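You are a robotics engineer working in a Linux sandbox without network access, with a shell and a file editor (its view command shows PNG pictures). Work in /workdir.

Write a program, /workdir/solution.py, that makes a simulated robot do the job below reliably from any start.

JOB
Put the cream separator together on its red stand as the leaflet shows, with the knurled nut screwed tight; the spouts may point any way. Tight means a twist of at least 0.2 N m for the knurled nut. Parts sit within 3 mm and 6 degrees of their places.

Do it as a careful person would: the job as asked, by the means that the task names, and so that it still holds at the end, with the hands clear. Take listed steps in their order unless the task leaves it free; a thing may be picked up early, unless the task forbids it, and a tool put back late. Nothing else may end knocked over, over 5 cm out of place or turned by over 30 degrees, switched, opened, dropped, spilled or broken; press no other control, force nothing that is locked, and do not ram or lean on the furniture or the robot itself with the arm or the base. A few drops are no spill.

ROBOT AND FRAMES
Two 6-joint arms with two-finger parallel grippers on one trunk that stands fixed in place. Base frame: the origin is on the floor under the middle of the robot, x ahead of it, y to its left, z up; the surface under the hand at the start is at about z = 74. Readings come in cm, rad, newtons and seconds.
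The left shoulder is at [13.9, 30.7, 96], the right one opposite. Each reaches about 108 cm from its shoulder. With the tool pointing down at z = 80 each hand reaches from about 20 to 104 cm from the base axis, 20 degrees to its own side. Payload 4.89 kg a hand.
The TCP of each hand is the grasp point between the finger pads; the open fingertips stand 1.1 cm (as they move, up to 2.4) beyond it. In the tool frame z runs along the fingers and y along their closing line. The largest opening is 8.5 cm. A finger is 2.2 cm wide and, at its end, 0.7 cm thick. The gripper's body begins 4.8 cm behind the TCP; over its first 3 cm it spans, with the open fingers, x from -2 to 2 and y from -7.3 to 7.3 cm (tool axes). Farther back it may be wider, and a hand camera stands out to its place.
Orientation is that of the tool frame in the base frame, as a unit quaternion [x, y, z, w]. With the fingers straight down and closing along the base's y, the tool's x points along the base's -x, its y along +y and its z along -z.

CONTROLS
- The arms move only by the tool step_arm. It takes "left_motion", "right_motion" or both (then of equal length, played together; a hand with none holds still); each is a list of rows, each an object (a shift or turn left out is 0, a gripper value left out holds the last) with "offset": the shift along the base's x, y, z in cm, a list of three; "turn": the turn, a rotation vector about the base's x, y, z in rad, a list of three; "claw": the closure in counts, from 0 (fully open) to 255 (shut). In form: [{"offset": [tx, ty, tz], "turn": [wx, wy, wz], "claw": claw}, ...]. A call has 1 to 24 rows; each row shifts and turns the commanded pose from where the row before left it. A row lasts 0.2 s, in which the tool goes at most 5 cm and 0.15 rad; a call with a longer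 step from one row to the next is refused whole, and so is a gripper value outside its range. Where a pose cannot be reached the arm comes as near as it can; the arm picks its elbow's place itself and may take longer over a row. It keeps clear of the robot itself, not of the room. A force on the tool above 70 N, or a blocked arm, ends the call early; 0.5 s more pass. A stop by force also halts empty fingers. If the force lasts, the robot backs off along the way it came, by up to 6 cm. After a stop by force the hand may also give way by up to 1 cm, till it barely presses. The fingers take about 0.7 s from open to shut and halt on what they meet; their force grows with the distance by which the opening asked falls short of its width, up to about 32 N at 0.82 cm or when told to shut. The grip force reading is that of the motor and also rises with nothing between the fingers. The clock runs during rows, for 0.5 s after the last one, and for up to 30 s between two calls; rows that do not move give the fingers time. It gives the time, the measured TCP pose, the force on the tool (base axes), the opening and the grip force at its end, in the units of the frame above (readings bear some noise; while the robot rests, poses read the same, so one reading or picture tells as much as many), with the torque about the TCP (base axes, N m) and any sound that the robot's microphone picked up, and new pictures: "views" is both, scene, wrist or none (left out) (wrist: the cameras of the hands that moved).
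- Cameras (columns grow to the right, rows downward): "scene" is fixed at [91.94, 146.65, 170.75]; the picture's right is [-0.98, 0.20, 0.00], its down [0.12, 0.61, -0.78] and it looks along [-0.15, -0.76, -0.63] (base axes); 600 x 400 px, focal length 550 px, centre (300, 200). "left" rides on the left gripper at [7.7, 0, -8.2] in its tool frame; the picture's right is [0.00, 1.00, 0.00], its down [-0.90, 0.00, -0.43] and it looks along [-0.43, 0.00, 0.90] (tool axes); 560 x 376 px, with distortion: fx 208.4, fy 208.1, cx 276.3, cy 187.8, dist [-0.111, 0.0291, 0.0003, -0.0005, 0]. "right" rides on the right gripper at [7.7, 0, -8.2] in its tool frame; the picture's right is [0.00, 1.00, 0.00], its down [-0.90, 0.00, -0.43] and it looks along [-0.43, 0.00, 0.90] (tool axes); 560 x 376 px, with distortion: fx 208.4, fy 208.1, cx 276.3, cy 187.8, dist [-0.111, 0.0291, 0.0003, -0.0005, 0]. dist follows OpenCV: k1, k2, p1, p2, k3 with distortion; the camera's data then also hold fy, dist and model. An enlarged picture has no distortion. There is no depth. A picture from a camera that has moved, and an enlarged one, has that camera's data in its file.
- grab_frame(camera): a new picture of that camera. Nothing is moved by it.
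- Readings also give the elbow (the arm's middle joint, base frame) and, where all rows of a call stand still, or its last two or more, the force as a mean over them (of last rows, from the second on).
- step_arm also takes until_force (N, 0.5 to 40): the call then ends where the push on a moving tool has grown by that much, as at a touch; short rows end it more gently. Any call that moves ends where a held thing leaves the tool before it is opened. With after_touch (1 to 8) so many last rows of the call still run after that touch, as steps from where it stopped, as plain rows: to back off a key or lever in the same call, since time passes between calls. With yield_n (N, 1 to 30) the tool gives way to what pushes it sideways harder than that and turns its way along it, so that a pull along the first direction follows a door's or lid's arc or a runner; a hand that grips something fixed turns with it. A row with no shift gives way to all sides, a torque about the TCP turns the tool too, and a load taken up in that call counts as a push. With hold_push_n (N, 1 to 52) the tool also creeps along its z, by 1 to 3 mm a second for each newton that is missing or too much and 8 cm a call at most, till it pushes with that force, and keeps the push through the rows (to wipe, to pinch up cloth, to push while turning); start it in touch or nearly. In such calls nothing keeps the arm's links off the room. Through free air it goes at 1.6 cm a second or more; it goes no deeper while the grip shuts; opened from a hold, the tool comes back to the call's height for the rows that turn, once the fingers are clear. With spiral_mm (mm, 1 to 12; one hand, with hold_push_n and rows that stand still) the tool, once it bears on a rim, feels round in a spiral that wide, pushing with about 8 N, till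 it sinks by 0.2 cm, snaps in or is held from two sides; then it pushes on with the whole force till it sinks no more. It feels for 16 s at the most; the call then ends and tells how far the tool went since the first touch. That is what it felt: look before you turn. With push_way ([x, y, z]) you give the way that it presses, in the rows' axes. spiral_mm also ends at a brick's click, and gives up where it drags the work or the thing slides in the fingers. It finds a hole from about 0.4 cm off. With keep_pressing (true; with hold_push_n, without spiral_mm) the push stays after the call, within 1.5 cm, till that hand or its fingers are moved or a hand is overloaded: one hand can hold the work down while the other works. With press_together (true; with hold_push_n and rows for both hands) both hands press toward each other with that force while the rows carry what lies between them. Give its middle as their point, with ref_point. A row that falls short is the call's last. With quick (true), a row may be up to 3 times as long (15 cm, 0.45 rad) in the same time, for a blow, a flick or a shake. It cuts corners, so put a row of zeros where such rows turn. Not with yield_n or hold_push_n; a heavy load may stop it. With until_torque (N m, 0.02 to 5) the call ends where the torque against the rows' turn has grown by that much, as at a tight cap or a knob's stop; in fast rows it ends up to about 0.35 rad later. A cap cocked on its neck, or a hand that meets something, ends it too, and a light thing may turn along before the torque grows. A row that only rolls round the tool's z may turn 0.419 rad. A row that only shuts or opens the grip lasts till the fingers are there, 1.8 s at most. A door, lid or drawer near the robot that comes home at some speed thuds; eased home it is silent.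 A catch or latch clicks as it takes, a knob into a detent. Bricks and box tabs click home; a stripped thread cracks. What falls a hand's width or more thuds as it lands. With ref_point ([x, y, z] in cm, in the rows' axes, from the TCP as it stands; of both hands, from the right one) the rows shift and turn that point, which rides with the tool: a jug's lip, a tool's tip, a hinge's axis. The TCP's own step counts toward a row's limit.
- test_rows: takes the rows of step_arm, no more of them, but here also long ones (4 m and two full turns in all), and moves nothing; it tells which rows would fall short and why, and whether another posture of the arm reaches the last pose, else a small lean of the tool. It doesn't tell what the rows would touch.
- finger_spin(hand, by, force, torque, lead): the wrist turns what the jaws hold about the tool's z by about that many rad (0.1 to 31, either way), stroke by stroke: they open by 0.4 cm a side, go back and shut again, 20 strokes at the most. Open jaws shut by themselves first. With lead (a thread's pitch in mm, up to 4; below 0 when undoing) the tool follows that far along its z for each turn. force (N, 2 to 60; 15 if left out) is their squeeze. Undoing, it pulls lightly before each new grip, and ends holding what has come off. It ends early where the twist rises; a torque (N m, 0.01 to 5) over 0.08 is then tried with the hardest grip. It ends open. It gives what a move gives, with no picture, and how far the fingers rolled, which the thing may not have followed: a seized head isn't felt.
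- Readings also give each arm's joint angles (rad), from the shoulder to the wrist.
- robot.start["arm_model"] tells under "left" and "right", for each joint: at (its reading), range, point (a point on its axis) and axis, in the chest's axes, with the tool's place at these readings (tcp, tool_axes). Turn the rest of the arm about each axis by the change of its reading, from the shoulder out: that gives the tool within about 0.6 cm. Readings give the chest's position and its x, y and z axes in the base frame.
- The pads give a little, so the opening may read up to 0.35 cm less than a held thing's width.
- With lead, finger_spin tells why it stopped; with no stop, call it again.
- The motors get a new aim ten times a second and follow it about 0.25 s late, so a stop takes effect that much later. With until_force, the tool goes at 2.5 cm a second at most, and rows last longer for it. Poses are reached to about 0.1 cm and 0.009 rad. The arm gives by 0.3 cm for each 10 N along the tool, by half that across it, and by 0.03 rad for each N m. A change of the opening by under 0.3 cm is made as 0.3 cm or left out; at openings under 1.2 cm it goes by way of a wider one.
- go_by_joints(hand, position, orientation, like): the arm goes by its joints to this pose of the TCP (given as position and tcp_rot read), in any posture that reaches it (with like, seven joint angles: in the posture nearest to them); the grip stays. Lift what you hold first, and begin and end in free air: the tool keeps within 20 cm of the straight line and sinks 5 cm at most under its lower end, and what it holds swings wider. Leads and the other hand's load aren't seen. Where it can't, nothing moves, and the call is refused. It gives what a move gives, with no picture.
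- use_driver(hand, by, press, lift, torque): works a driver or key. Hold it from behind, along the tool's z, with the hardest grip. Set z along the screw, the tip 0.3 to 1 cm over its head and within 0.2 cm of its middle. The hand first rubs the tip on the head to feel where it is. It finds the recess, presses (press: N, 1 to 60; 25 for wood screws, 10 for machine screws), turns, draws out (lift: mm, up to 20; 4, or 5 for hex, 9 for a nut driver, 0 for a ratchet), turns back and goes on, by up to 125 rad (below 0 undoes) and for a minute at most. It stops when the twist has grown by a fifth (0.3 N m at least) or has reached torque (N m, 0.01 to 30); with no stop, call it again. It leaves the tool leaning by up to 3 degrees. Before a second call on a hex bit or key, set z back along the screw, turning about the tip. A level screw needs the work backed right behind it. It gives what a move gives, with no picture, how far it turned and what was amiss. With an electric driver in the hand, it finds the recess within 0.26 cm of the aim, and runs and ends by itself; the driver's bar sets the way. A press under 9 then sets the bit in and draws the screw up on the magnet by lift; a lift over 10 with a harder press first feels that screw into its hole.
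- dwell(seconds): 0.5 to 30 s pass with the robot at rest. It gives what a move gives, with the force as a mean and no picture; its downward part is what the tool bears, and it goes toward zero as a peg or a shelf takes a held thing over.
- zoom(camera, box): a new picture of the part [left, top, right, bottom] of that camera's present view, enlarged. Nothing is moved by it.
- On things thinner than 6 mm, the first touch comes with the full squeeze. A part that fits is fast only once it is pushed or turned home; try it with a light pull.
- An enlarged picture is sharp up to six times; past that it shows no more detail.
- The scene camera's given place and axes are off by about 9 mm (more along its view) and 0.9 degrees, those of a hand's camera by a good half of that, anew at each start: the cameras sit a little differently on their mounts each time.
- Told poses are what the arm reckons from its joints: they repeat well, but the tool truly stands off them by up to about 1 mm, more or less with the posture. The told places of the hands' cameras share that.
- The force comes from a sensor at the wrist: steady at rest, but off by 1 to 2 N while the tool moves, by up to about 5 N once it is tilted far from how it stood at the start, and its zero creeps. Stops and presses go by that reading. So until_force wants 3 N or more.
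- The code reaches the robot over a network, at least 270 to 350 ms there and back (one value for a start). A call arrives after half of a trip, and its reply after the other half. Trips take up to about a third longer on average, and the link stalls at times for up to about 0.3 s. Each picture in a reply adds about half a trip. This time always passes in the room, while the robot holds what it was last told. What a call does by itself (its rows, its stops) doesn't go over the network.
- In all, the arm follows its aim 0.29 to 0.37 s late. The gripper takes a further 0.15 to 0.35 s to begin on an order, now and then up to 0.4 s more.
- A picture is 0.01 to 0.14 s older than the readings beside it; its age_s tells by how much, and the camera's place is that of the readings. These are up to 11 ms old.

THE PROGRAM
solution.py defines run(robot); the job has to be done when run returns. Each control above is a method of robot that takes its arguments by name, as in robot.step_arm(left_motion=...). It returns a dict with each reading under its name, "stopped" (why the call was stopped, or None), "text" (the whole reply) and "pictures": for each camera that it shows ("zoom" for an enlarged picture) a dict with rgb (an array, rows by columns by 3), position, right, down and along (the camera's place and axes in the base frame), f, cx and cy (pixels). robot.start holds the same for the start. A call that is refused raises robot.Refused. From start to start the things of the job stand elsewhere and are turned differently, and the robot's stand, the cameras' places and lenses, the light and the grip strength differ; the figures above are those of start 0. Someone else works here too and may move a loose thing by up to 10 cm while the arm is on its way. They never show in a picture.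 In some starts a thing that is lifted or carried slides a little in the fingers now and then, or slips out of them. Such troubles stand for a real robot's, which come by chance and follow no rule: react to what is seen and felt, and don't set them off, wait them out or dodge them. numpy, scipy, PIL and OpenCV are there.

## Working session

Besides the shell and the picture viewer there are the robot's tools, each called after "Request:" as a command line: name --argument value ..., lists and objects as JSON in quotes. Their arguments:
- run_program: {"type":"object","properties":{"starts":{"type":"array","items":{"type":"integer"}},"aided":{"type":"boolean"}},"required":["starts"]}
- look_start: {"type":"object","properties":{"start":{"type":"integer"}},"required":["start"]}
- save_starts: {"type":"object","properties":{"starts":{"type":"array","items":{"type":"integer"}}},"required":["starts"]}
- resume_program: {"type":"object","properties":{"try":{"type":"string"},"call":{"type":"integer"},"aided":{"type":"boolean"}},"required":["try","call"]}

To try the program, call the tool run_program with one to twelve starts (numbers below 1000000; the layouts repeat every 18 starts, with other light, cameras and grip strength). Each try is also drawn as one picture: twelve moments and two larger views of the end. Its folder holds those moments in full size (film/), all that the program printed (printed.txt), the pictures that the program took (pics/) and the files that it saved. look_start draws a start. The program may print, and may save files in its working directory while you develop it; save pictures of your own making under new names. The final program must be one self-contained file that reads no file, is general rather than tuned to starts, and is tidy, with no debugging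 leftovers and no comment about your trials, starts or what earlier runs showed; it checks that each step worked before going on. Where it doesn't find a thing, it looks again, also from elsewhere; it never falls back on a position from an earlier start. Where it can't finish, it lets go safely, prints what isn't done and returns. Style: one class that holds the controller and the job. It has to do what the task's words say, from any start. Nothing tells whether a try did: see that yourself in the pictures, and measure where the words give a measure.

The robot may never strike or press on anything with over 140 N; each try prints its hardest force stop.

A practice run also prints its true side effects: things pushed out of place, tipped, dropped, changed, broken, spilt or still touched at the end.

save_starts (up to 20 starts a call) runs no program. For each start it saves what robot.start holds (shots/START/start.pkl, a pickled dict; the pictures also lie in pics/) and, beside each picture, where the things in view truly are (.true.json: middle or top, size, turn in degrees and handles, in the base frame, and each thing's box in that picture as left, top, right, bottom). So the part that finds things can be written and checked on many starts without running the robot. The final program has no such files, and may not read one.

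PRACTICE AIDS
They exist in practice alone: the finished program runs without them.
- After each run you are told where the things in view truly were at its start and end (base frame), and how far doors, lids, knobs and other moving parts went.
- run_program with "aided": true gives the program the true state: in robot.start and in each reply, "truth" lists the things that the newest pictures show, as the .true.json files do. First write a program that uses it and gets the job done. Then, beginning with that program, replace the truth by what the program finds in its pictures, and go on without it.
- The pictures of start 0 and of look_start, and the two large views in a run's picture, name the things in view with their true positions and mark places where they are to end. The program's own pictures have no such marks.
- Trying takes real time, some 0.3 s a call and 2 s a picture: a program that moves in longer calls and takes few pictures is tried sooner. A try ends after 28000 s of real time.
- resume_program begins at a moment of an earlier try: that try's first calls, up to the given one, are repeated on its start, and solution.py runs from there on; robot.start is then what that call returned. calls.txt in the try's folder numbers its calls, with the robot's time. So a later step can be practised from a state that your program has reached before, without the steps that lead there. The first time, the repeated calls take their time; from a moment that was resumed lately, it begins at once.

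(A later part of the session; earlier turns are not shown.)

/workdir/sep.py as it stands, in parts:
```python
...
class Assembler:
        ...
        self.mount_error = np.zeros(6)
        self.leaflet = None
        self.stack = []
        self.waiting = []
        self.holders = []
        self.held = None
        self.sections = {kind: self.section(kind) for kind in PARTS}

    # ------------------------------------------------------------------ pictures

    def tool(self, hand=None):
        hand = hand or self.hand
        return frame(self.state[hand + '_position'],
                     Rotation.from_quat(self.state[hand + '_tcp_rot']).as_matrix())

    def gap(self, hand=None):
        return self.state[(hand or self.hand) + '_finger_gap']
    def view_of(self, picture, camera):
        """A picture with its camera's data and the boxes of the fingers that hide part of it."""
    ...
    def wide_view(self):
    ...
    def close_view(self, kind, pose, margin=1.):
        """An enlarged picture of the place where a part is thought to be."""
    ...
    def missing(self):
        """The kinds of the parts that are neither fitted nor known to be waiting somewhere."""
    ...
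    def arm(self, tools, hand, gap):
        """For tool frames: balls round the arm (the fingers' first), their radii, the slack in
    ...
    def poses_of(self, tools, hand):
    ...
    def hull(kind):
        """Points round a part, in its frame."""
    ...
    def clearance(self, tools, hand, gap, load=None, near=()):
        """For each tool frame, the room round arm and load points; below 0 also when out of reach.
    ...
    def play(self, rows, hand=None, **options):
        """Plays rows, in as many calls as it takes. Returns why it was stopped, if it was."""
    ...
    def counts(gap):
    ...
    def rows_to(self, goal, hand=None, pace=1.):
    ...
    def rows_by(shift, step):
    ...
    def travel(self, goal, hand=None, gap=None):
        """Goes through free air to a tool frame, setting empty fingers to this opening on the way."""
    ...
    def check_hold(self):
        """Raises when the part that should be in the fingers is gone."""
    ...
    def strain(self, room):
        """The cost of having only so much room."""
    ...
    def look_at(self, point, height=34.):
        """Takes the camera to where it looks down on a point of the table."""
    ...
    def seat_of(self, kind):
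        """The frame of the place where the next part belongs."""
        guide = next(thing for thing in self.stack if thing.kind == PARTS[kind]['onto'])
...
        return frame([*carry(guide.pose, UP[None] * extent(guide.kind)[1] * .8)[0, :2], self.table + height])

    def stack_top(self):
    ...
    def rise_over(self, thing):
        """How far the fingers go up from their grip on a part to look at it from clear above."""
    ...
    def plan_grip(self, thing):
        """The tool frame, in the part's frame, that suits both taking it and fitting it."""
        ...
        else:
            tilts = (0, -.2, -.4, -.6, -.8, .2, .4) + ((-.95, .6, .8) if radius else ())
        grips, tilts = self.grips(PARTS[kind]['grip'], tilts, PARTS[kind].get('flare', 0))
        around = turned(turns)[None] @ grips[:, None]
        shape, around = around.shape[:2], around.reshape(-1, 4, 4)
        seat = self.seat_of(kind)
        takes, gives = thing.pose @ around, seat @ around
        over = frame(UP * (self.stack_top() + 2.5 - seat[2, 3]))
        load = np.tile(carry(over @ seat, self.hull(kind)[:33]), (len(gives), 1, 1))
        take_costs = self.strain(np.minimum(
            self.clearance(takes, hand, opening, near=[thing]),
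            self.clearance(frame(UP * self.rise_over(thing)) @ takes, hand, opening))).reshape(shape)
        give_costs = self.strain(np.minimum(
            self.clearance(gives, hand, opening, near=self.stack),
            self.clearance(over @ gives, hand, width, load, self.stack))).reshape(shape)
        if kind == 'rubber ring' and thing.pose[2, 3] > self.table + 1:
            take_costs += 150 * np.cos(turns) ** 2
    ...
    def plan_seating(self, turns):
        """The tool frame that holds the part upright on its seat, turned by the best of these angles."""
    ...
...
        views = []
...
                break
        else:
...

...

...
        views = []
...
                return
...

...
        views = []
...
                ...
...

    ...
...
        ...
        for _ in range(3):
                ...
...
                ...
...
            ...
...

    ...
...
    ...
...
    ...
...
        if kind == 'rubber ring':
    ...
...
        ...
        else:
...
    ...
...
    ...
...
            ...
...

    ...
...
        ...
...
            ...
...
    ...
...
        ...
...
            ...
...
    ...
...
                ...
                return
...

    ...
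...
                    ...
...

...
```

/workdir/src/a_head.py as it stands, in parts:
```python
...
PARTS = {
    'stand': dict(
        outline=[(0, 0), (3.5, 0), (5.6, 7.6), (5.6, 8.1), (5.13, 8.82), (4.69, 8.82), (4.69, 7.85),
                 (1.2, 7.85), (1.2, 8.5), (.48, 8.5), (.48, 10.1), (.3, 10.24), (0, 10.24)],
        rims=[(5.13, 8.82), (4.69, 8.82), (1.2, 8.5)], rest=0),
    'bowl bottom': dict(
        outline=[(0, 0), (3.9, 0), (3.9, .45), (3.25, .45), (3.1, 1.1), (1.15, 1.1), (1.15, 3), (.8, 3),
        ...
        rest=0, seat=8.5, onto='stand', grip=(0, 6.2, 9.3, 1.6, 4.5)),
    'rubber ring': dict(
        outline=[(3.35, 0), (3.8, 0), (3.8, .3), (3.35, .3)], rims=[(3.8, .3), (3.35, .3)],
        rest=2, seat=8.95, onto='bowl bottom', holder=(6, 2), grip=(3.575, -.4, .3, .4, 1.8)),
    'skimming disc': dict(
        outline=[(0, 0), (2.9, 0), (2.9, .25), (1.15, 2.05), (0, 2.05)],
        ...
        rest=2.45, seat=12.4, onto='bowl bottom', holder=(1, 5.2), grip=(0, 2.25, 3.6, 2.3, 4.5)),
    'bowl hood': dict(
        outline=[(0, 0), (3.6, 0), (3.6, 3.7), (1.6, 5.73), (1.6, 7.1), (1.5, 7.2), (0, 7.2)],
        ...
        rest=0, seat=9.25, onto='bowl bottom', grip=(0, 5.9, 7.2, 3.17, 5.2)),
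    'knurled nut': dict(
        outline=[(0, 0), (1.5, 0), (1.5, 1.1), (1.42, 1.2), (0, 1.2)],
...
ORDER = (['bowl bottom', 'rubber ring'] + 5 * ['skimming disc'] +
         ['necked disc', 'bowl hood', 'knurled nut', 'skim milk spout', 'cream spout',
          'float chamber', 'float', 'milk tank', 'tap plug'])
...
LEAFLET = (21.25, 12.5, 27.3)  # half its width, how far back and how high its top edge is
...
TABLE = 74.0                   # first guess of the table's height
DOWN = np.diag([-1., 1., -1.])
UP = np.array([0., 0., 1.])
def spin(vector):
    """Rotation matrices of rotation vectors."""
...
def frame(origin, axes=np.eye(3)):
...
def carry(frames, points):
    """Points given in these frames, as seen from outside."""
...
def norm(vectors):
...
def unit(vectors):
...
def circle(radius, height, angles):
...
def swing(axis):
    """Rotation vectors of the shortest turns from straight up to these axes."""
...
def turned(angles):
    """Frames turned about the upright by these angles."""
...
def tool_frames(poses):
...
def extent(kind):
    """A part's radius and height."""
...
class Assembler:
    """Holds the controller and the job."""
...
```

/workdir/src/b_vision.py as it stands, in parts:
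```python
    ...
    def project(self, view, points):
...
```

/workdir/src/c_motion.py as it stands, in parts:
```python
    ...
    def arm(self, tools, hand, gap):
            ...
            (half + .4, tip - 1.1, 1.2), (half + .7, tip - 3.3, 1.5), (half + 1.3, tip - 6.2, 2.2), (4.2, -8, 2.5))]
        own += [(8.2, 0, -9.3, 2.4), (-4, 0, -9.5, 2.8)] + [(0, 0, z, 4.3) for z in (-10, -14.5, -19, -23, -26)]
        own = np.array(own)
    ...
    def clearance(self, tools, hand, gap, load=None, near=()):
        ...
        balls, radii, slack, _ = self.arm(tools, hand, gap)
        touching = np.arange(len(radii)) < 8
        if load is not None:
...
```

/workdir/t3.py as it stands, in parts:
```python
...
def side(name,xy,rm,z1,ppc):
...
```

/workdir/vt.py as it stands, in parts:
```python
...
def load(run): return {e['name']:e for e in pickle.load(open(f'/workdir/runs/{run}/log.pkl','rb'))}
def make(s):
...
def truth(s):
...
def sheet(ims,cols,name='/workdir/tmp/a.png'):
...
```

```bash
cd /workdir
python3 - <<'E'
p='src/c_motion.py'; s=open(p).read()
s=s.replace("""        height = PARTS[kind]['seat'] + PARTS['skimming disc'].get('pitch', .5) * sum(
            thing.kind == kind for thing in self.stack)
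""","""        height = PARTS[kind]['seat'] + DISC_PITCH * sum(thing.kind == kind for thing in self.stack)
""")
s=s.replace("carry(over @ seat @ turned(np.zeros(1)), self.hull(kind)[:33])","carry(over @ seat, self.hull(kind)[:33])")
open(p,'w').write(s)
p='src/a_head.py'; s=open(p).read()
s=s.replace("TABLE = 74.0 ","DISC_PITCH = .5                # how much higher each skimming disc sits than the last\nTIGHT = .35                    # N m on the nut; the job asks for 0.2\nTABLE = 74.0 ")
open(p,'w').write(s)
E
cat > src/d_job.py <<'E'

    # ------------------------------------------------------------------ getting to know the table

    def survey(self):
        """Finds the stand, the leaflet and the parts, and measures how the hand camera sits."""
        start = [self.view_of(picture, camera) for camera, picture in self.robot.start['pictures'].items()]
        foot, _ = self.spot_stand(start)
        self.hand, self.helper = sorted(('left', 'right'), key=lambda hand: norm(self.shoulder(hand) - foot))
        self.park(self.helper)
        out = unit((foot - self.shoulder(self.hand)) * (1, 1, 0))
        views = []
        for ahead, aside in ((-14, 0), (10, 0), (0, 25), (0, -25), (-35, 0)):
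            views += self.look_at(foot + ahead * out + aside * np.cross(UP, out))
            place, redness = self.spot_stand(views[::2])
            if len(views) >= 4 and redness > .8:
                break
        else:
            raise RuntimeError('the red stand is nowhere to be seen')
        self.stack = [SimpleNamespace(kind='stand', pose=frame(place))]
        self.find_leaflet(start + views[::2])
        views += self.look_at(carry(self.leaflet, np.array([[-30., -14, 0]]))[0])
        self.measure_stand()
        for point in ((36, -24, 0), (36, 0, 0)):
            views += self.look_at(carry(self.leaflet, np.array([point], float))[0])
        self.find_leaflet(views[::2])
        self.recognise(views)
        for point in ((-38, 4, 0), (45, 12, 0), (0, -32, 0), (-35, -30, 0), (50, -30, 0)):
            if self.missing():
                views += self.look_at(carry(self.leaflet, np.array([point], float))[0])
                self.recognise(views[-6:])
        self.holders = [(*thing.pose[:2, 3], PARTS[thing.kind]['holder'][0], self.table + PARTS[thing.kind]['holder'][1])
                        for thing in self.waiting if 'holder' in PARTS[thing.kind]]

    def park(self, hand):
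        """Takes a hand out of the way, to its own side."""
        shoulder = self.shoulder(hand)
        self.travel(frame(shoulder + (42, 7 * np.sign(shoulder[1]), 19), DOWN), hand)

    def measure_stand(self):
        """Looks at the stand from near and far and from several sides, to calibrate the camera on it."""
        views = []
        for attempt in range(2):
            stand = self.stack[0].pose
            out = unit(stand[:2, 3] - self.shoulder(self.hand)[:2])
            heading = np.arctan2(out[1], out[0])
            for height, turn, aside in ((33, .4, 12), (19, 1.4, 0), (14.5, 0, 0), (19, -1.4, 0)):
                yaw = heading + turn + .3 * attempt
                point = stand[:3, 3] + circle(aside, height, yaw + np.pi / 2)
                self.travel(tool_frames(np.r_[point, yaw, 0, 0]), gap=8.5)
                views.append(self.close_view('stand', stand, 1.5))
            if self.calibrate(views):
                return
            self.mount_error, self.table = np.zeros(6), TABLE
            self.stack[0].pose = frame(self.spot_stand(views + self.look_at(stand[:3, 3]))[0])
        raise RuntimeError('the stand could not be measured')

    def search(self, kind, around):
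        """The nearest waiting part of a kind. Looks round a point, then everywhere, if none is known."""
        places = [(0, 0, 0), (36, -24, 0), (36, 2, 0), (5, -28, 0), (-28, -22, 0), (-35, 0, 0)]
        points = [around, around + (-8, 8, 0), around + (-8, -8, 0), *carry(self.leaflet, np.array(places, float))[1:]]
        views = []
        for point in [*points, None]:
            known = [thing for thing in self.waiting if thing.kind == kind]
            if known and (not views or kind not in self.missing() or len(views) >= 6):
                return min(known, key=lambda thing: norm(thing.pose[:2, 3] - self.stack[0].pose[:2, 3]))
            if point is not None:
                views += self.look_at(point, 27)
                self.recognise(views[-4:], fallen=True)
        raise LookupError('the %s is nowhere to be seen' % kind)

    # ------------------------------------------------------------------ taking a part

    def forget(self, thing):
        self.waiting = [other for other in self.waiting if other is not thing]

    def take(self, thing):
        """Looks at a waiting part from just above, pinches it and lifts it clear."""
        kind = thing.kind
        _, _, _, width, opening = PARTS[kind]['grip']
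        rise = UP * self.rise_over(thing)
        for _ in range(3):
            grip, before = self.plan_grip(thing), thing.pose
            self.travel(frame(rise) @ before @ grip, gap=opening)
            view = self.close_view(kind, before, 1.5)
            pose, quality = self.fit(kind, before, [view], (.5, .5, .03, 0, 0, 0))
            if quality < .4 or self.tint_match(kind, pose, [view]) < .05:
                self.forget(thing)
                raise RuntimeError('the %s is not where it was' % kind)
            thing.pose = self.with_heading(kind, pose, [view, self.wide_view()]) if 'pipe' in PARTS[kind] else pose
            if norm(pose[:3, 3] - before[:3, 3]) < 1 and thing.pose[:3, 0] @ before[:3, 0] > .95:
                break
        goal = pose @ grip
        self.play(self.rows_to(frame(rise) @ goal, pace=.5))
        if self.play(self.rows_by(goal[:3, 3] - self.tool()[:3, 3], 1.5), until_force=8):
            if self.tool()[2, 3] > goal[2, 3] + .25:
                self.play(self.rows_by(rise, 3))
                raise RuntimeError('the fingers met something over the %s' % kind)
        in_hand = np.linalg.inv(self.tool()) @ pose
        self.play([{'claw': 255}])
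        if not .5 * width - .1 < self.gap() < width + .45:
            self.release(opening, rise)
            raise RuntimeError('the fingers did not close on the %s' % kind)
        self.forget(thing)
        thing.grip, self.held = in_hand, thing
        tops = [top for x, y, _, top in self.holders if np.hypot(x - pose[0, 3], y - pose[1, 3]) < 2]
        self.play(self.rows_by(UP * (max(tops + [pose[2, 3] + .5]) + 2.5 - pose[2, 3]), 1.5))
        self.check_hold()

    def release(self, opening, shift, hand=None):
        if (hand or self.hand) == self.hand:
            self.held = None
        self.play([{'claw': self.counts(opening)}, {}] + self.rows_by(shift, 2.5), hand)

    # ------------------------------------------------------------------ fitting a part

    def bodies(self):
        return [(thing.kind, thing.pose) for thing in self.stack]

    def measure_held(self):
        """Measures how the part sits in the fingers and, where it shows, the part that is to guide it."""
        thing, tool = self.held, self.tool()
        pose = tool @ thing.grip
        view = self.close_view(thing.kind, pose, 1.5)
        by_wall = PARTS[thing.kind]['grip'][0] > 0
        spread = np.array((.2, .15, .2, .04, .05, .03) if by_wall else (.2, .06, .2, .015, .05, .015))
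        pinch = tool @ frame([0, 0, 1.5])
        pose, quality = self.fit(thing.kind, pose, [view], spread, pinch)
        if quality < .5:
            pose, quality = max((pose, quality), self.fit(thing.kind, tool @ thing.grip, [view, self.wide_view()],
                                                          3 * spread, pinch, tries=9000), key=lambda fit: fit[1])
        self.check_hold()
        if quality > .3:
            thing.grip = np.linalg.inv(tool) @ pose

    def lower(self, distance, force):
        """Lowers the hand, the last stretch slowly, till it meets this force. Tells whether it did."""
        slow = min(distance, 1.3)
        rows = (self.rows_by(-UP * (distance - slow), 1.) if distance > slow + .01 else []) + self.rows_by(-UP * slow, .14)
        stopped = self.play(rows, until_force=force)
        self.check_hold()
        return bool(stopped)

    def release_height(self, kind, seat):
        """How high over its seat a part is let go, where the hand can't follow it all the way down."""
        if kind == 'rubber ring':
            return 1.15
        if kind == 'skimming disc':
            stem = self.stack[1].pose[2, 3] + extent('bowl bottom')[1]
            return max(.45, stem - 4.5 - (self.tool()[2, 3] - (self.tool() @ self.held.grip)[2, 3]) - seat[2, 3])
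        return 0

    def seat(self):
        """Carries the held part over the stand, lowers it onto its seat and lets go."""
        thing = self.held
        kind, seat = thing.kind, self.seat_of(thing.kind)
        over = UP * (self.stack_top() + 2.5 - seat[2, 3])
        self.travel(frame(over) @ self.plan_seating(np.arange(24) * np.pi / 12))
        for nudge in ((0, 0), (0, 0), (.12, 0), (-.06, .1), (-.06, -.1), (.2, .15), (-.2, .15), (0, -.25)):
            self.measure_held()
            goal = frame(over + (*nudge, 0)) @ self.plan_seating(np.zeros(1))
            for _ in range(2):
                if norm((self.tool() @ thing.grip - goal @ thing.grip)[:2, 2:] @ [[0, 5], [1, 1]]).max() > .04:
                    self.play(self.rows_to(goal, pace=.4))
            short = self.release_height(kind, seat)
            height = (self.tool() @ thing.grip)[2, 3] - seat[2, 3]
            touched = self.lower(height - short + (0 if short else .5), 5)
            height = (self.tool() @ thing.grip)[2, 3] - seat[2, 3]
            if not touched or height < max(short, .8 if kind == 'knurled nut' else 0) + self.slack:
                break
            self.play(self.rows_by(over - UP * height, 2))
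            self.check_hold()
        else:
            raise RuntimeError('the %s does not go down onto its seat' % kind)
        thing.pose = self.tool() @ thing.grip @ frame(-UP * short)
        tips = self.tool()[2, 3] - 2.4
        self.release(PARTS[kind]['grip'][4], UP * max(5, max(self.stack_top(), thing.pose[2, 3] + extent(kind)[1]) + 3 - tips))

    def inspect(self, thing, lifted=0.):
        """Measures a part on the stand and tells whether it sits in its place, or so much higher."""
        seat = self.seat_of(thing.kind)
        expected = frame(seat[:3, 3] + UP * lifted, spin(-swing(thing.pose[:3, 2])) @ thing.pose[:3, :3])
        others = self.bodies()[1:2]
        view = self.close_view(thing.kind, expected, 1.5)
        pose, quality = self.fit(thing.kind, expected, [view], (.12, .12, .15, .02, .02, 0), others=others)
        if quality < .5:
            pose, quality = max((pose, quality), self.fit(thing.kind, expected @ frame(UP), [view, self.wide_view()],
                                                          (.5, .5, 1.5, .12, .12, 0), others=others, tries=9000),
                                key=lambda fit: fit[1])
        thing.pose = pose
        miss = pose[:3, 3] - expected[:3, 3]
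        return quality > .3 and norm(miss[:2]) < .25 and abs(miss[2]) < self.slack and pose[2, 2] > np.cos(.07)

    def add(self, kind):
        """Fits the next part, trying again when it has been moved, is lost or sits badly."""
        around, thing = self.stack[0].pose[:3, 3], None
        for _ in range(7):
            try:
                if self.held is None:
                    if not any(thing is other for other in self.waiting):
                        thing = self.search(kind, around)
                    around = thing.pose[:3, 3]
                    self.take(thing)
                self.seat()
                if self.inspect(thing, .85 if kind == 'knurled nut' else 0):
                    self.stack.append(thing)
                    return
                self.waiting.append(thing)
            except RuntimeError as trouble:
                print('Trying again:', trouble)
                if self.held is None and thing is not None and hasattr(thing, 'grip'):
                    around = (self.tool() @ thing.grip)[:3, 3]
        raise LookupError('the %s could not be fitted' % kind)

    # ------------------------------------------------------------------ the nut

    def hold_hood(self):
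        """The other hand takes the hood from the side and presses it down, so that the bowl can't turn."""
        hood = frame(next(thing for thing in self.stack if thing.kind == 'bowl hood').pose[:3, 3])
        grips, tilts = self.grips((0, 1, 3.7, 7.2, 8.5), (.9, 1, 1.1, 1.2, 1.3))
        tools = (hood @ turned(np.arange(72) * np.pi / 36)[None] @ grips[:, None]).reshape(-1, 4, 4)
        back = frame([0, 0, -7])
        room = np.minimum(self.clearance(tools, self.helper, 8.5, near=self.stack),
                          self.clearance(tools @ back, self.helper, 8.5, near=self.stack))
        costs = self.strain(room) + 12 * np.abs(np.repeat(tilts, 72) - 1.15)
        if costs.min() > 900:
            raise LookupError('the other hand can not reach the hood')
        goal = tools[np.argmin(costs)]
        self.travel(goal @ back, self.helper, 8.5)
        if self.play(self.rows_by(goal[:3, 3] - self.tool(self.helper)[:3, 3], 1), self.helper, until_force=10):
            if norm(goal[:3, 3] - self.tool(self.helper)[:3, 3]) > 1:
                raise RuntimeError('the other hand met something on its way to the hood')
        self.play([{'claw': 255}], self.helper)
        if abs(self.gap(self.helper) - 7.1) > .5:
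            raise RuntimeError('the other hand did not close on the hood')
        self.play(self.rows_by(-.8 * UP, .08), self.helper, until_force=14)

    def roll_rows(self, angle, step):
        count = max(1, int(np.ceil(abs(angle) / step)))
        return [{'turn': (self.tool()[:3, 2] * angle / count).tolist()} for _ in range(count)]

    def screw_down(self, nut):
        """Turns the nut stroke by stroke till it takes the twist asked for. Tells whether it does."""
        grip = self.grips((0, .35, 1.2, 2.95, 5), (0,))[0][0]
        turns = np.arange(48) * np.pi / 24
        tools = self.seat_of(nut.kind) @ turned(turns) @ grip
        poses = self.poses_of(tools, self.hand)
        order = np.argsort(poses[:, 3])
        free = np.r_[False, self.clearance(tools[order], self.hand, 4.4, near=self.stack + [nut]) > .8, False]
        first, last = max(np.flatnonzero(np.diff(free)).reshape(-1, 2), key=np.ptp, default=(0, 0))
        if last - first < 4:
            raise RuntimeError('there is no room to turn the nut')
        begin, stroke = tools[order[last - 1]], poses[order[last - 1], 3] - poses[order[first], 3]
        self.travel(frame(5 * UP) @ begin, gap=4.4)
        self.play(self.rows_by(begin[:3, 3] + .1 * UP - self.tool()[:3, 3], 1.5), until_force=8)
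        for count in range(int(50 / stroke) + 2):
            self.play([{'claw': 255}])
            if abs(self.gap() - 2.95) > .4:
                raise RuntimeError('the fingers did not close on the nut')
            if count == 0:
                self.play(self.rows_by(-.2 * UP, .1))
            yaw = self.poses_of(self.tool()[None], self.hand)[0, 3]
            idle = self.state[self.hand + '_torque'][2]
            stopped = self.play(self.roll_rows(yaw - poses[order[first], 3], .3), until_torque=TIGHT)
            twist = abs(self.state[self.hand + '_torque'][2] - idle)
            if stopped and twist > .7 * TIGHT:
                return True
            yaw = self.poses_of(self.tool()[None], self.hand)[0, 3]
            self.play([{'claw': self.counts(4.2)}] + self.roll_rows(yaw - poses[order[last - 1], 3], .41))
        return False

    def tighten(self):
        """Screws the nut tight while the other hand keeps the bowl from turning."""
        nut = self.stack.pop()
        for _ in range(3):
            tight = False
            try:
                self.hold_hood()
                tight = self.screw_down(nut)
            except RuntimeError as trouble:
                print('Trying again:', trouble)
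            self.release(5, 6 * UP)
            if norm(self.tool(self.helper)[:2, 3] - nut.pose[:2, 3]) < 8:
                self.release(8.5, -8 * self.tool(self.helper)[:3, 2], self.helper)
            if self.inspect(nut) and tight:
                self.stack.append(nut)
                self.park(self.helper)
                return
        raise LookupError('the nut could not be screwed tight')

    # ------------------------------------------------------------------ the job

    def run(self):
        self.slack = .25
        try:
            self.survey()
            for kind in ORDER:
                self.add(kind)
                if kind == 'knurled nut':
                    self.tighten()
            print('The separator is put together.')
        except (LookupError, RuntimeError, self.robot.Refused) as trouble:
            print('Not finished: %s. Not fitted: %s.' % (trouble, ', '.join(ORDER[max(len(self.stack) - 1, 0):])))


def run(robot):
    Assembler(robot).run()
E
cat > mock.py <<'E'
"""kinematic stand-in for planner debugging: vision answers from truth"""
from vt import *
class Refused(Exception): pass
class Mock:
    Refused=Refused
    def __init__(s,n):
        s.start=pickle.load(open(f'shots/{n}/start.pkl','rb')); s.st={k:v for k,v in s.start.items()}; s.t=0; s.A=None; s.calls=0; s.minroom=[]
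    def step_arm(s,until_force=None,until_torque=None,**k):
        (h,rows),=k.items(); h=h.split('_')[0]; A=s.A; assert 0<len(rows)<=24; s.st=dict(s.st); s.st['stopped']=None; s.t+=.9; s.calls+=1
        T=frame(s.st[h+'_position'],Rotation.from_quat(s.st[h+'_tcp_rot']).as_matrix())
        for r in rows:
            o,w=np.array(r.get('offset',[0,0,0])),np.array(r.get('turn',[0,0,0.]))
            assert norm(o)<=5 and (norm(w)<=.15 or (norm(o)==0 and norm(w)<.419)),r
            T=frame(T[:3,3]+o,spin(w)@T[:3,:3]); s.t+=max(.2,norm(o)/2.5 if until_force else 0)
            if A.arm(T[None],h,0)[2][0]<-1: print('   UNREACH',h,T[:3,3],A.arm(T[None],h,0)[2])
            if 'claw' in r:
                s.st[h+'_finger_gap']=max(8.5*(1-r['claw']/255),s.width if r['claw']==255 and len(rows)==1 else 0); s.t+=1 if len(r)==1 else 0
            if until_force and A.held and (T@A.held.grip)[2,3]<A.seat_of(A.held.kind)[2,3]+(.85 if 'nut' in A.held.kind else 0): s.st['stopped']='force'; break
            if until_torque:
                s.rolled+=norm(w)
                if s.rolled>33: s.st['stopped']='torque'; s.st[h+'_torque']=[0,0,.4]; break
        s.st[h+'_position']=T[:3,3]; s.st[h+'_tcp_rot']=Rotation.from_matrix(T[:3,:3]).as_quat(); return s.st
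    def zoom(s,camera,box): s.t+=.6; return {'pictures':{'zoom':s.start['pictures'][camera]}}
    def grab_frame(s,camera): s.t+=.6; return s.start
class M(Assembler):
    def spot_stand(s,v): return np.array([72.55,-26.1,74] if s.B else [69.65,32.95,74]),2
    def find_leaflet(s,v): s.leaflet=frame([72+s.j,-41.8,74])@turned(3.125) if s.B else frame([82+s.j*.7,23.3+s.j*.7,74])@turned(-2.356)
    def calibrate(s,v): return True
    def recognise(s,v,fallen=False):
        s.waiting=[NS(kind=k,pose=frame(p)@turned(a-(1.57 if 'ring' in k else 0))) for k,p,a in s.T]
    def fit(s,kind,pose,*a,**k): return pose,.9
    def tint_match(s,*a): return 1
    def with_heading(s,k,p,v): return p
    def take(s,t): s.robot.width=PARTS[t.kind]['grip'][3]; super().take(t); q=s.poses_of(s.tool()[None],s.hand)[0]; s.note.append(f"{t.kind[:8]} y{q[3]:.1f} t{-q[5]:.1f} r{s.clearance(frame(-3*UP)@s.tool()[None],s.hand,2,near=s.waiting[:0]+[t])[0]:.1f}")
    def hold_hood(s):
        s.robot.width=7.2; super().hold_hood(); s.robot.width=2.95; s.robot.rolled=0; q=s.poses_of(s.tool(s.helper)[None],s.helper)[0]; s.note.append(f"HOLD y{q[3]:.2f} t{-q[5]:.1f} r{s.clearance(s.tool(s.helper)[None],s.helper,8,near=s.stack)[0]:.1f}")
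    def roll_rows(s,a,st):
        if a>0 and not s.note[-1].startswith('str'): s.note.append(f'stroke {a:.1f}')
        return super().roll_rows(a,st)
if __name__=='__main__':
  for n in map(int,sys.argv[1:]):
    r=Mock(n); A=M(r); r.A=A; A.B=n in(3,4,7); A.T=truth(n); A.note=[]; A.j=(n%3-1)*2; t0=time.time(); r.width=0
    if len(A.T)!=16: print(n,'truth has',len(A.T),'missing',set(ORDER)-{t[0] for t in A.T})
    A.run(); print(n,f't={r.t:.0f} calls={r.calls} cpu={time.time()-t0:.0f}','|'.join(A.note))
E
python3 mock.py 0 3
```

```text
The separator is put together.
0 t=598 calls=191 cpu=6 bowl bot y-0.7 t-0.0 r6.8|rubber r y0.8 t-0.8 r1.6|skimming y0.0 t-0.6 r3.7|skimming y1.3 t-0.8 r4.2|skimming y1.6 t-0.4 r3.9|skimming y1.3 t-0.4 r4.3|skimming y1.8 t-0.0 r4.2|necked d y1.8 t-0.0 r5.7|bowl hoo y0.3 t-0.0 r3.2|knurled  y0.5 t-0.0 r4.2|HOLD y-0.09 t1.1 r2.0|stroke 1.7|skim mil y-2.4 t-0.8 r6.4|cream sp y-2.7 t-0.0 r3.5|float ch y-2.5 t-0.0 r4.3|float y-2.0 t-0.0 r1.5|milk tan y-1.8 t-0.0 r13.4|tap plug y-1.9 t-0.0 r9.6
Trying again: the skim milk spout is out of reach
Trying again: the skim milk spout is out of reach
Trying again: the skim milk spout is out of reach
Trying again: the skim milk spout is out of reach
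Trying again: the skim milk spout is out of reach
Trying again: the skim milk spout is out of reach
Trying again: the skim milk spout is out of reach
Not finished: the skim milk spout could not be fitted. Not fitted: skim milk spout, cream spout, float chamber, float, milk tank, tap plug.
3 t=460 calls=150 cpu=5 bowl bot y-0.2 t-0.0 r8.3|rubber r y-0.1 t0.8 r2.3|skimming y-0.9 t-0.6 r2.9|skimming y0.4 t-0.8 r4.2|skimming y-0.6 t-0.6 r3.6|skimming y-0.6 t-0.0 r4.2|skimming y-1.2 t-0.0 r4.3|necked d y-1.2 t-0.0 r5.8|bowl hoo y-0.1 t-0.0 r1.4|knurled  y0.8 t-0.0 r2.7|HOLD y-1.75 t1.1 r2.0|stroke 1.7
```

```bash
cd /workdir && python3 - <<'E'
p='src/c_motion.py'; s=open(p).read()
s=s.replace("own += [(8.2, 0, -9.3, 2.4), (-4, 0, -9.5, 2.8)] + [(0, 0, z, 4.3) for z in (-10, -14.5, -19, -23, -26)]",
"own += [(0, 0, -10, 4), (8.2, 0, -9.3, 2.4), (-4.2, 0, -10.3, 2.8)]\n        own += [(0, 0, z, 4.3) for z in (-14.5, -19, -23, -26)]")
s=s.replace("touching = np.arange(len(radii)) < 8","touching = np.arange(len(radii)) < 9")
open(p,'w').write(s)
E
cat > t9.py <<'E'
from mock import *
for n in (3,4,7):
    r=Mock(n); A=M(r); r.A=A; A.B=True; A.T=truth(n); A.j=0; A.hand,A.helper='right','left'
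    A.stack=[NS(kind='stand',pose=frame([72.55,-26.1,74]))]; A.find_leaflet(0); A.recognise(0)
    A.waiting=[t for t in A.waiting if t.kind in ORDER[10:]]
    th=[t for t in A.waiting if 'skim milk' in t.kind][0]; print(n,th.pose[:3,3],np.degrees(np.arctan2(*th.pose[1::-1,0])).round())
    turns=np.arange(72)*np.pi/36
    for tilt in (-1.25,-1.1,-.95,-.8,-.6,.6,.8,.95,1.1,1.25):
        g,_=A.grips(PARTS[th.kind]['grip'],(tilt,)); T=(th.pose@turned(turns)[None]@g[:,None]).reshape(-1,4,4)
        c=A.clearance(T,'right',1.9,near=[th]); i=c.argmax(); b,rad,sl,_=A.arm(T[i:i+1],'right',1.9)
        print('  ',tilt,round(c[i],1),'reachable',(c>-9).sum(),A.poses_of(T[i:i+1],'right')[0],'slack',sl,'P4',b[0,18],'elbow',b[0,19])
E
python3 t9.py
```

```text
3 [112.57 -50.91  74.  ] 176.0
   -1.25 -9.0 reachable 0 [108.9  -46.99  81.56  -2.6    0.     1.25] slack [-0.04] P4 [ 79.82 -70.47  80.37] elbow [ 45.78 -56.88  94.29]
   -1.1 -9.5 reachable 0 [108.05 -48.02  81.83  -2.34   0.     1.1 ] slack [-0.47] P4 [ 80.14 -73.56  86.96] elbow [ 45.28 -58.26  96.32]
   -0.95 -9.1 reachable 0 [108.18 -53.97  82.06   2.37  -0.     0.95] slack [-0.1] P4 [ 85.55 -53.49  88.66] elbow [ 48.06 -47.65  98.51]
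   -0.8 -9.0 reachable 0 [108.52 -54.38  82.23   2.46  -0.     0.8 ] slack [-0.05] P4 [ 85.32 -56.22  92.41] elbow [ 47.66 -49.04 100.66]
   -0.6 -10.3 reachable 0 [109.95 -46.29  82.38  -2.78  -0.     0.6 ] slack [-1.34] P4 [ 85.25 -62.82  97.47] elbow [ 47.21 -52.4   96.76]
   0.6 -10.3 reachable 0 [109.95 -46.29  82.38   0.37  -0.    -0.6 ] slack [-1.34] P4 [ 85.25 -62.82  97.47] elbow [ 47.21 -52.4   96.76]
   0.8 -9.0 reachable 0 [108.52 -54.38  82.23  -0.68   0.    -0.8 ] slack [-0.05] P4 [ 85.32 -56.22  92.41] elbow [ 47.66 -49.04 100.66]
   0.95 -9.1 reachable 0 [108.18 -53.97  82.06  -0.77   0.    -0.95] slack [-0.1] P4 [ 85.55 -53.49  88.66] elbow [ 48.06 -47.65  98.51]
   1.1 -9.5 reachable 0 [108.05 -48.02  81.83   0.8    0.    -1.1 ] slack [-0.47] P4 [ 80.14 -73.56  86.96] elbow [ 45.28 -58.26  96.32]
   1.25 -9.0 reachable 0 [108.9  -46.99  81.56   0.54   0.    -1.25] slack [-0.04] P4 [ 79.82 -70.47  80.37] elbow [ 45.78 -56.88  94.29]
4 [110.83 -49.88  74.  ] -162.0
   -1.25 -9.0 reachable 0 [106.17 -47.21  81.56  -2.3    0.     1.25] slack [-0.01] P4 [ 78.51 -74.41  82.29] elbow [ 44.96 -58.94  95.42]
   -1.1 -8.4 reachable 1 [106.27 -52.68  81.83   2.32   0.     1.1 ] slack [0.72] P4 [ 84.58 -50.5   84.53] elbow [ 48.21 -46.13  98.51]
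   -0.95 -6.3 reachable 2 [106.06 -52.31  82.06   2.23  -0.     0.95] slack [0.44] P4 [ 85.43 -50.26  89.21] elbow [ 48.08 -45.94 100.33]
   -0.8 -6.0 reachable 3 [106.1  -52.35  82.23   2.23  -0.     0.8 ] slack [0.19] P4 [ 85.75 -51.87  93.24] elbow [ 47.83 -46.75 101.78]
   -0.6 -8.2 reachable 3 [107.31 -45.91  82.38  -2.57   0.     0.6 ] slack [0.11] P4 [ 83.23 -64.55  98.23] elbow [ 46.14 -53.29 104.16]
   0.6 -8.2 reachable 3 [107.31 -45.91  82.38   0.58  -0.    -0.6 ] slack [0.11] P4 [ 83.23 -64.55  98.23] elbow [ 46.14 -53.29 104.16]
   0.8 -6.0 reachable 4 [106.1  -52.35  82.23  -0.91   0.    -0.8 ] slack [0.19] P4 [ 85.75 -51.87  93.24] elbow [ 47.83 -46.75 101.78]
   0.95 -6.3 reachable 3 [106.06 -52.31  82.06  -0.91   0.    -0.95] slack [0.44] P4 [ 85.43 -50.26  89.21] elbow [ 48.08 -45.94 100.33]
   1.1 -8.4 reachable 1 [106.27 -52.68  81.83  -0.82  -0.    -1.1 ] slack [0.72] P4 [ 84.58 -50.5   84.53] elbow [ 48.21 -46.13  98.51]
   1.25 -9.0 reachable 0 [106.17 -47.21  81.56   0.84  -0.    -1.25] slack [-0.01] P4 [ 78.51 -74.41  82.29] elbow [ 44.96 -58.94  95.42]
7 [111.28 -50.83  74.  ] -159.0
   -1.25 -9.0 reachable 0 [107.1  -54.2   81.56   2.46   0.     1.25] slack [-0.05] P4 [ 83.75 -53.33  79.87] elbow [ 48.1  -47.69  95.18]
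   -1.1 -9.0 reachable 0 [106.62 -53.48  81.83   2.29  -0.     1.1 ] slack [-0.05] P4 [ 85.35 -50.76  84.61] elbow [ 48.27 -46.23  96.54]
   -0.95 -7.9 reachable 1 [106.64 -53.51  82.06   2.29  -0.     0.95] slack [0.47] P4 [ 85.19 -51.96  88.95] elbow [ 48.   -46.84 100.27]
   -0.8 -7.6 reachable 2 [106.68 -53.55  82.23   2.29  -0.     0.8 ] slack [0.15] P4 [ 85.56 -53.47  92.98] elbow [ 47.75 -47.59 101.53]
   -0.6 -9.1 reachable 0 [108.66 -46.22  82.38  -2.78  -0.     0.6 ] slack [-0.05] P4 [ 83.93 -62.71  97.47] elbow [ 46.56 -52.34 103.28]
   0.6 -9.1 reachable 0 [108.66 -46.22  82.38   0.37  -0.    -0.6 ] slack [-0.05] P4 [ 83.93 -62.71  97.47] elbow [ 46.56 -52.34 103.28]
   0.8 -7.6 reachable 2 [106.68 -53.55  82.23  -0.86   0.    -0.8 ] slack [0.15] P4 [ 85.56 -53.47  92.98] elbow [ 47.75 -47.59 101.53]
   0.95 -7.9 reachable 1 [106.64 -53.51  82.06  -0.86   0.    -0.95] slack [0.47] P4 [ 85.19 -51.96  88.95] elbow [ 48.   -46.84 100.27]
   1.1 -9.0 reachable 0 [106.62 -53.48  81.83  -0.86  -0.    -1.1 ] slack [-0.05] P4 [ 85.35 -50.76  84.61] elbow [ 48.27 -46.23  96.54]
   1.25 -9.0 reachable 0 [110.7  -56.17  81.56   0.1   -0.    -1.25] slack [-0.01] P4 [ 79.59 -70.63  79.82] elbow [ 45.71 -56.98  94.08]
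```

```bash
cd /workdir && cat > t9.py <<'E'
from mock import *
for n in (3,4,7):
    r=Mock(n); A=M(r); r.A=A; A.B=True; A.T=truth(n); A.j=0; A.hand,A.helper='right','left'
    A.stack=[NS(kind='stand',pose=frame([72.55,-26.1,74]))]; A.find_leaflet(0); A.recognise(0)
    if n!=4: A.leaflet=pickle.load(open(f'tmp/s{n}.pkl','rb'))[3]
    else: A.leaflet=frame([74.8,-40,74])@turned(np.pi-.048)
    A.waiting=[t for t in A.waiting if t.kind in ORDER[10:]]
    th=[t for t in A.waiting if 'skim milk' in t.kind][0]; print(n,th.pose[:3,3],np.degrees(np.arctan2(*th.pose[1::-1,0])).round(),A.leaflet[:2,3])
    PARTS[th.kind]['pipe_']=PARTS[th.kind].pop('pipe')
    for rr in (8,9.5,10.6):
      for yaws in ((0,),(-.3,0,.3)):
        P=np.array(list(itertools.product(np.arange(-1.4,1.41,.05),np.arange(-1.4,1.41,.05),yaws)))
        R=spin(P[:,2:]*UP)@spin(P[:,:1]*[1,0,0])@spin(-P[:,1:2]*[0,1,0])@DOWN
        T=th.pose@frame([rr,0,4.6],R)@frame([0,0,-1.6])
        c=np.concatenate([np.maximum(A.clearance(t,'right',3),A.clearance(t@turned(np.pi),'right',3)) for t in np.array_split(T,10)]); i=c.argmax(); b,rad,sl,_=A.arm(T[i:i+1],'right',3)
        print('  ',rr,round(c[i],1),P[i],'n>.5',(c>.5).sum(),'t',T[i,:3,2],'slack',sl,'P4',b[0,18])
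    PARTS[th.kind]['pipe']=PARTS[th.kind]['pipe_']
E
python3 t9.py; python3 montage.py tmp/a.png 2 1.5 runs/009_start3/v2full.png runs/009_start3/v3full.png runs/009_start7/v2full.png runs/003_start4/z_spout.png
```

```text
3 [112.57 -50.91  74.  ] 176.0 [ 70.97 -42.38]
   8 -2.1 [ 0.75 -0.4   0.  ] n>.5 0 t [ 0.34 -0.65 -0.67] slack [0.08] P4 [ 86.22 -47.19  91.08]
   8 -2.0 [ 0.9 -0.2  0.3] n>.5 0 t [ 0.37 -0.7  -0.61] slack [0.07] P4 [ 86.13 -46.08  88.86]
   9.5 -0.9 [ 0.85 -0.35  0.  ] n>.5 0 t [ 0.29 -0.73 -0.62] slack [0.15] P4 [ 86.18 -45.37  90.05]
   9.5 -0.9 [ 0.85 -0.35  0.  ] n>.5 0 t [ 0.29 -0.73 -0.62] slack [0.15] P4 [ 86.18 -45.37  90.05]
   10.6 -0.0 [ 0.9 -0.3  0. ] n>.5 0 t [ 0.24 -0.77 -0.59] slack [0.07] P4 [ 86.28 -44.39  89.94]
   10.6 -0.0 [ 0.9 -0.3  0. ] n>.5 0 t [ 0.24 -0.77 -0.59] slack [0.07] P4 [ 86.28 -44.39  89.94]
4 [110.83 -49.88  74.  ] -162.0 [ 74.8 -40. ]
   8 -4.5 [ 0.9  -0.05  0.  ] n>.5 0 t [ 0.29 -0.73 -0.62] slack [0.04] P4 [ 86.15 -47.24  89.93]
   8 -4.5 [ 0.9  -0.05  0.  ] n>.5 0 t [ 0.29 -0.73 -0.62] slack [0.04] P4 [ 86.15 -47.24  89.93]
   9.5 -4.3 [0.95 0.   0.  ] n>.5 0 t [ 0.25 -0.77 -0.58] slack [0.49] P4 [ 85.68 -46.61  89.17]
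   9.5 -4.1 [ 0.85 -0.2  -0.3 ] n>.5 0 t [ 0.21 -0.73 -0.65] slack [0.02] P4 [ 86.26 -47.52  91.66]
   10.6 -4.0 [0.95 0.05 0.  ] n>.5 0 t [ 0.2  -0.79 -0.58] slack [0.62] P4 [ 85.6  -46.57  89.76]
   10.6 -3.9 [ 0.85 -0.15 -0.3 ] n>.5 0 t [ 0.16 -0.74 -0.65] slack [0.08] P4 [ 86.24 -47.65  92.45]
7 [111.28 -50.83  74.  ] -159.0 [ 73.91 -41.76]
   8 -4.9 [ 0.95 -0.05  0.  ] n>.5 0 t [ 0.34 -0.74 -0.58] slack [0.13] P4 [ 85.83 -48.2   88.04]
   8 -4.8 [0.95 0.2  0.3 ] n>.5 0 t [ 0.34 -0.75 -0.57] slack [0.01] P4 [ 85.93 -48.    87.71]
   9.5 -4.7 [0.95 0.   0.  ] n>.5 0 t [ 0.29 -0.76 -0.58] slack [0.68] P4 [ 85.32 -48.22  88.53]
   9.5 -4.2 [ 0.9 -0.2 -0.3] n>.5 0 t [ 0.25 -0.75 -0.61] slack [0.06] P4 [ 86.05 -48.36  89.89]
   10.6 -4.4 [ 0.05 -0.2   0.  ] n>.5 0 t [ 0.2   0.03 -0.98] slack [0.06] P4 [ 82.63 -66.03 101.98]
   10.6 -4.0 [ 0.9  -0.15 -0.3 ] n>.5 0 t [ 0.2  -0.76 -0.61] slack [0.17] P4 [ 85.98 -48.46  90.64]
```

View /workdir/tmp/a.png

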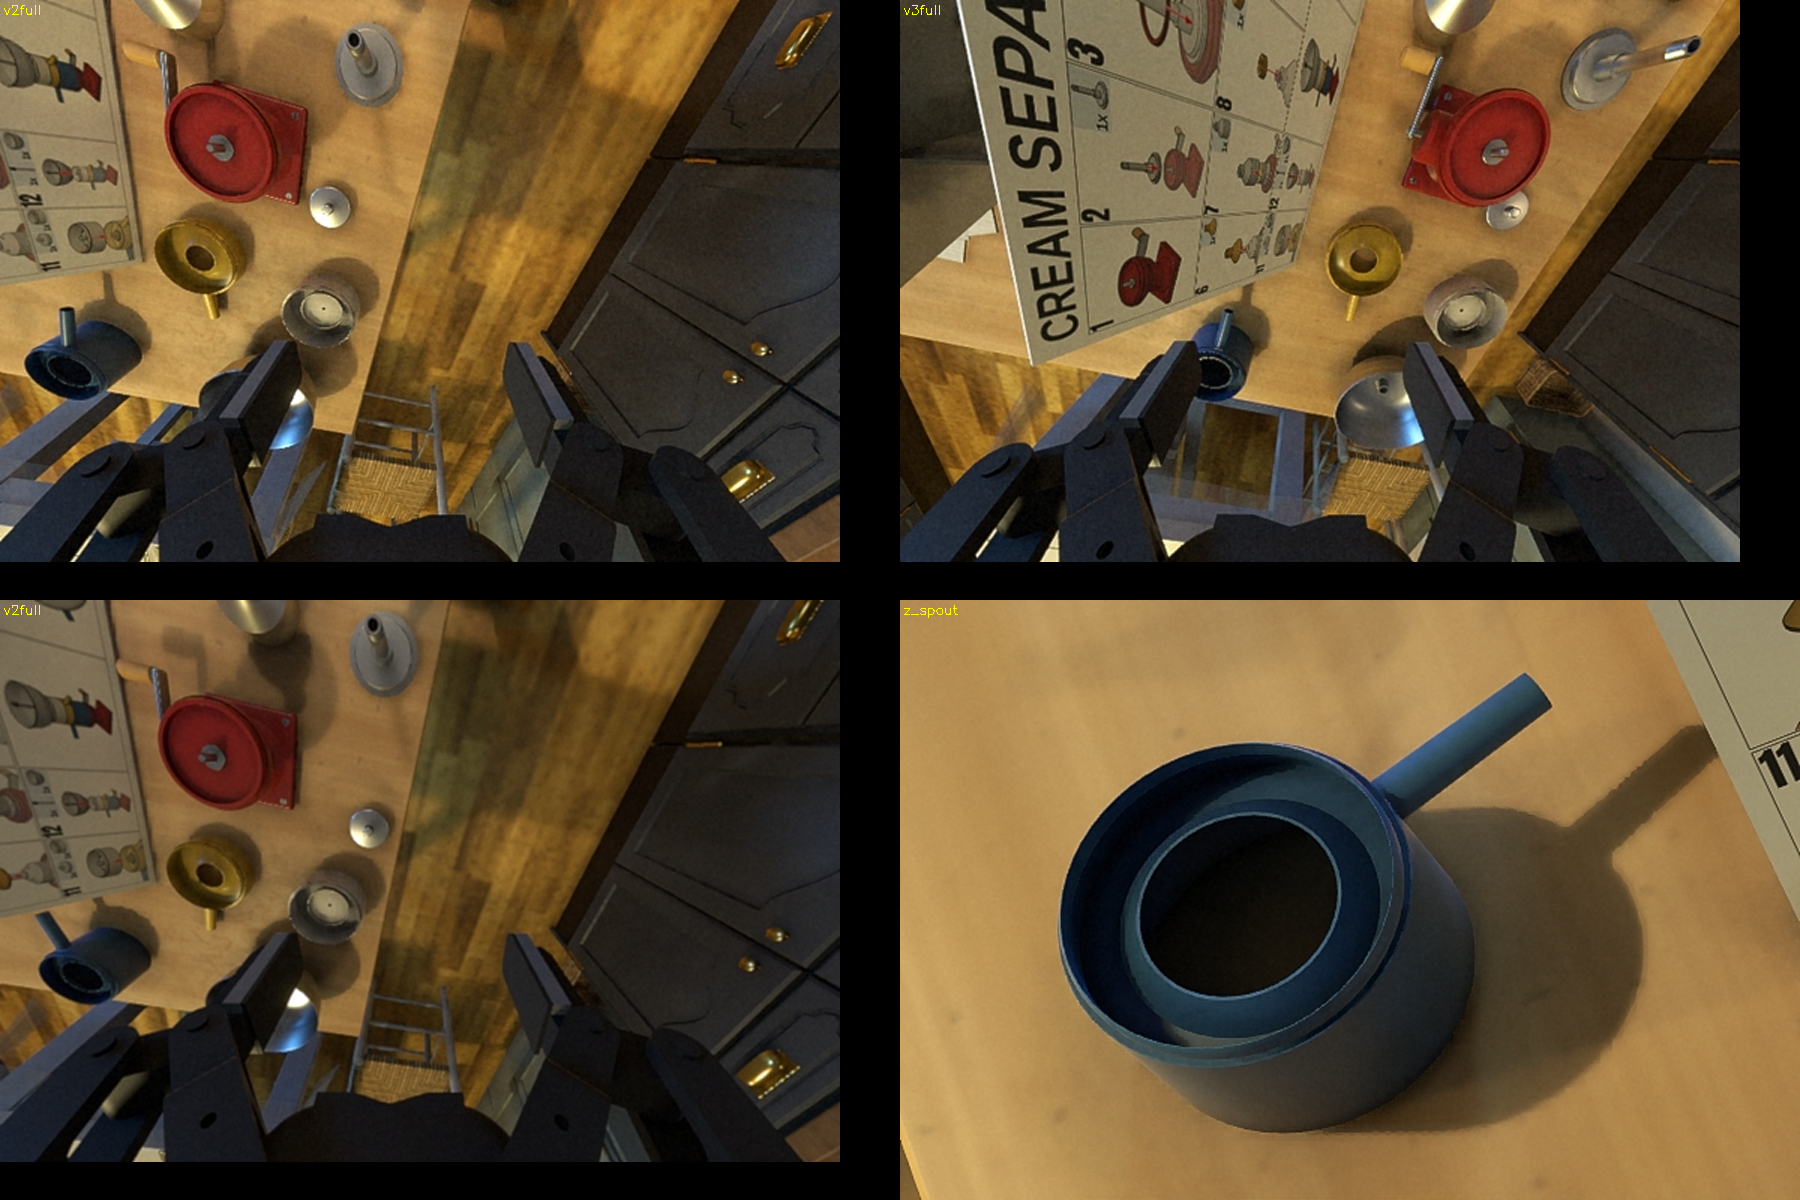

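```bash
cd /workdir && python3 - <<'E'
from vt import *
ims=[]
for s in (0,2,3,7,13,15):
    A=make(s); A.stack,A.mount_error,A.table,A.leaflet=pickle.load(open(f'tmp/s{s}.pkl','rb'))
    v=A.view_of(A.robot.start['pictures']['scene'],'scene'); u=A.project(v,carry(A.leaflet,np.array([[0,14,13.]])))[0].round()
    im=cv2.getRectSubPix(v.rgb[:,:,::-1].copy(),(240,200),tuple(map(float,u))); im=(255*(im/255.)**.7).astype(np.uint8)
    ims.append(cv2.resize(im,None,fx=2.6,fy=2.6,interpolation=cv2.INTER_CUBIC)); print(s,u-[119.5,99.5])
sheet(ims,3)
E
```

```text
0 [81.5 44.5]
2 [213.5  31.5]
3 [119.5  21.5]
7 [95.5 52.5]
13 [105.5  54.5]
15 [239.5  31.5]
```

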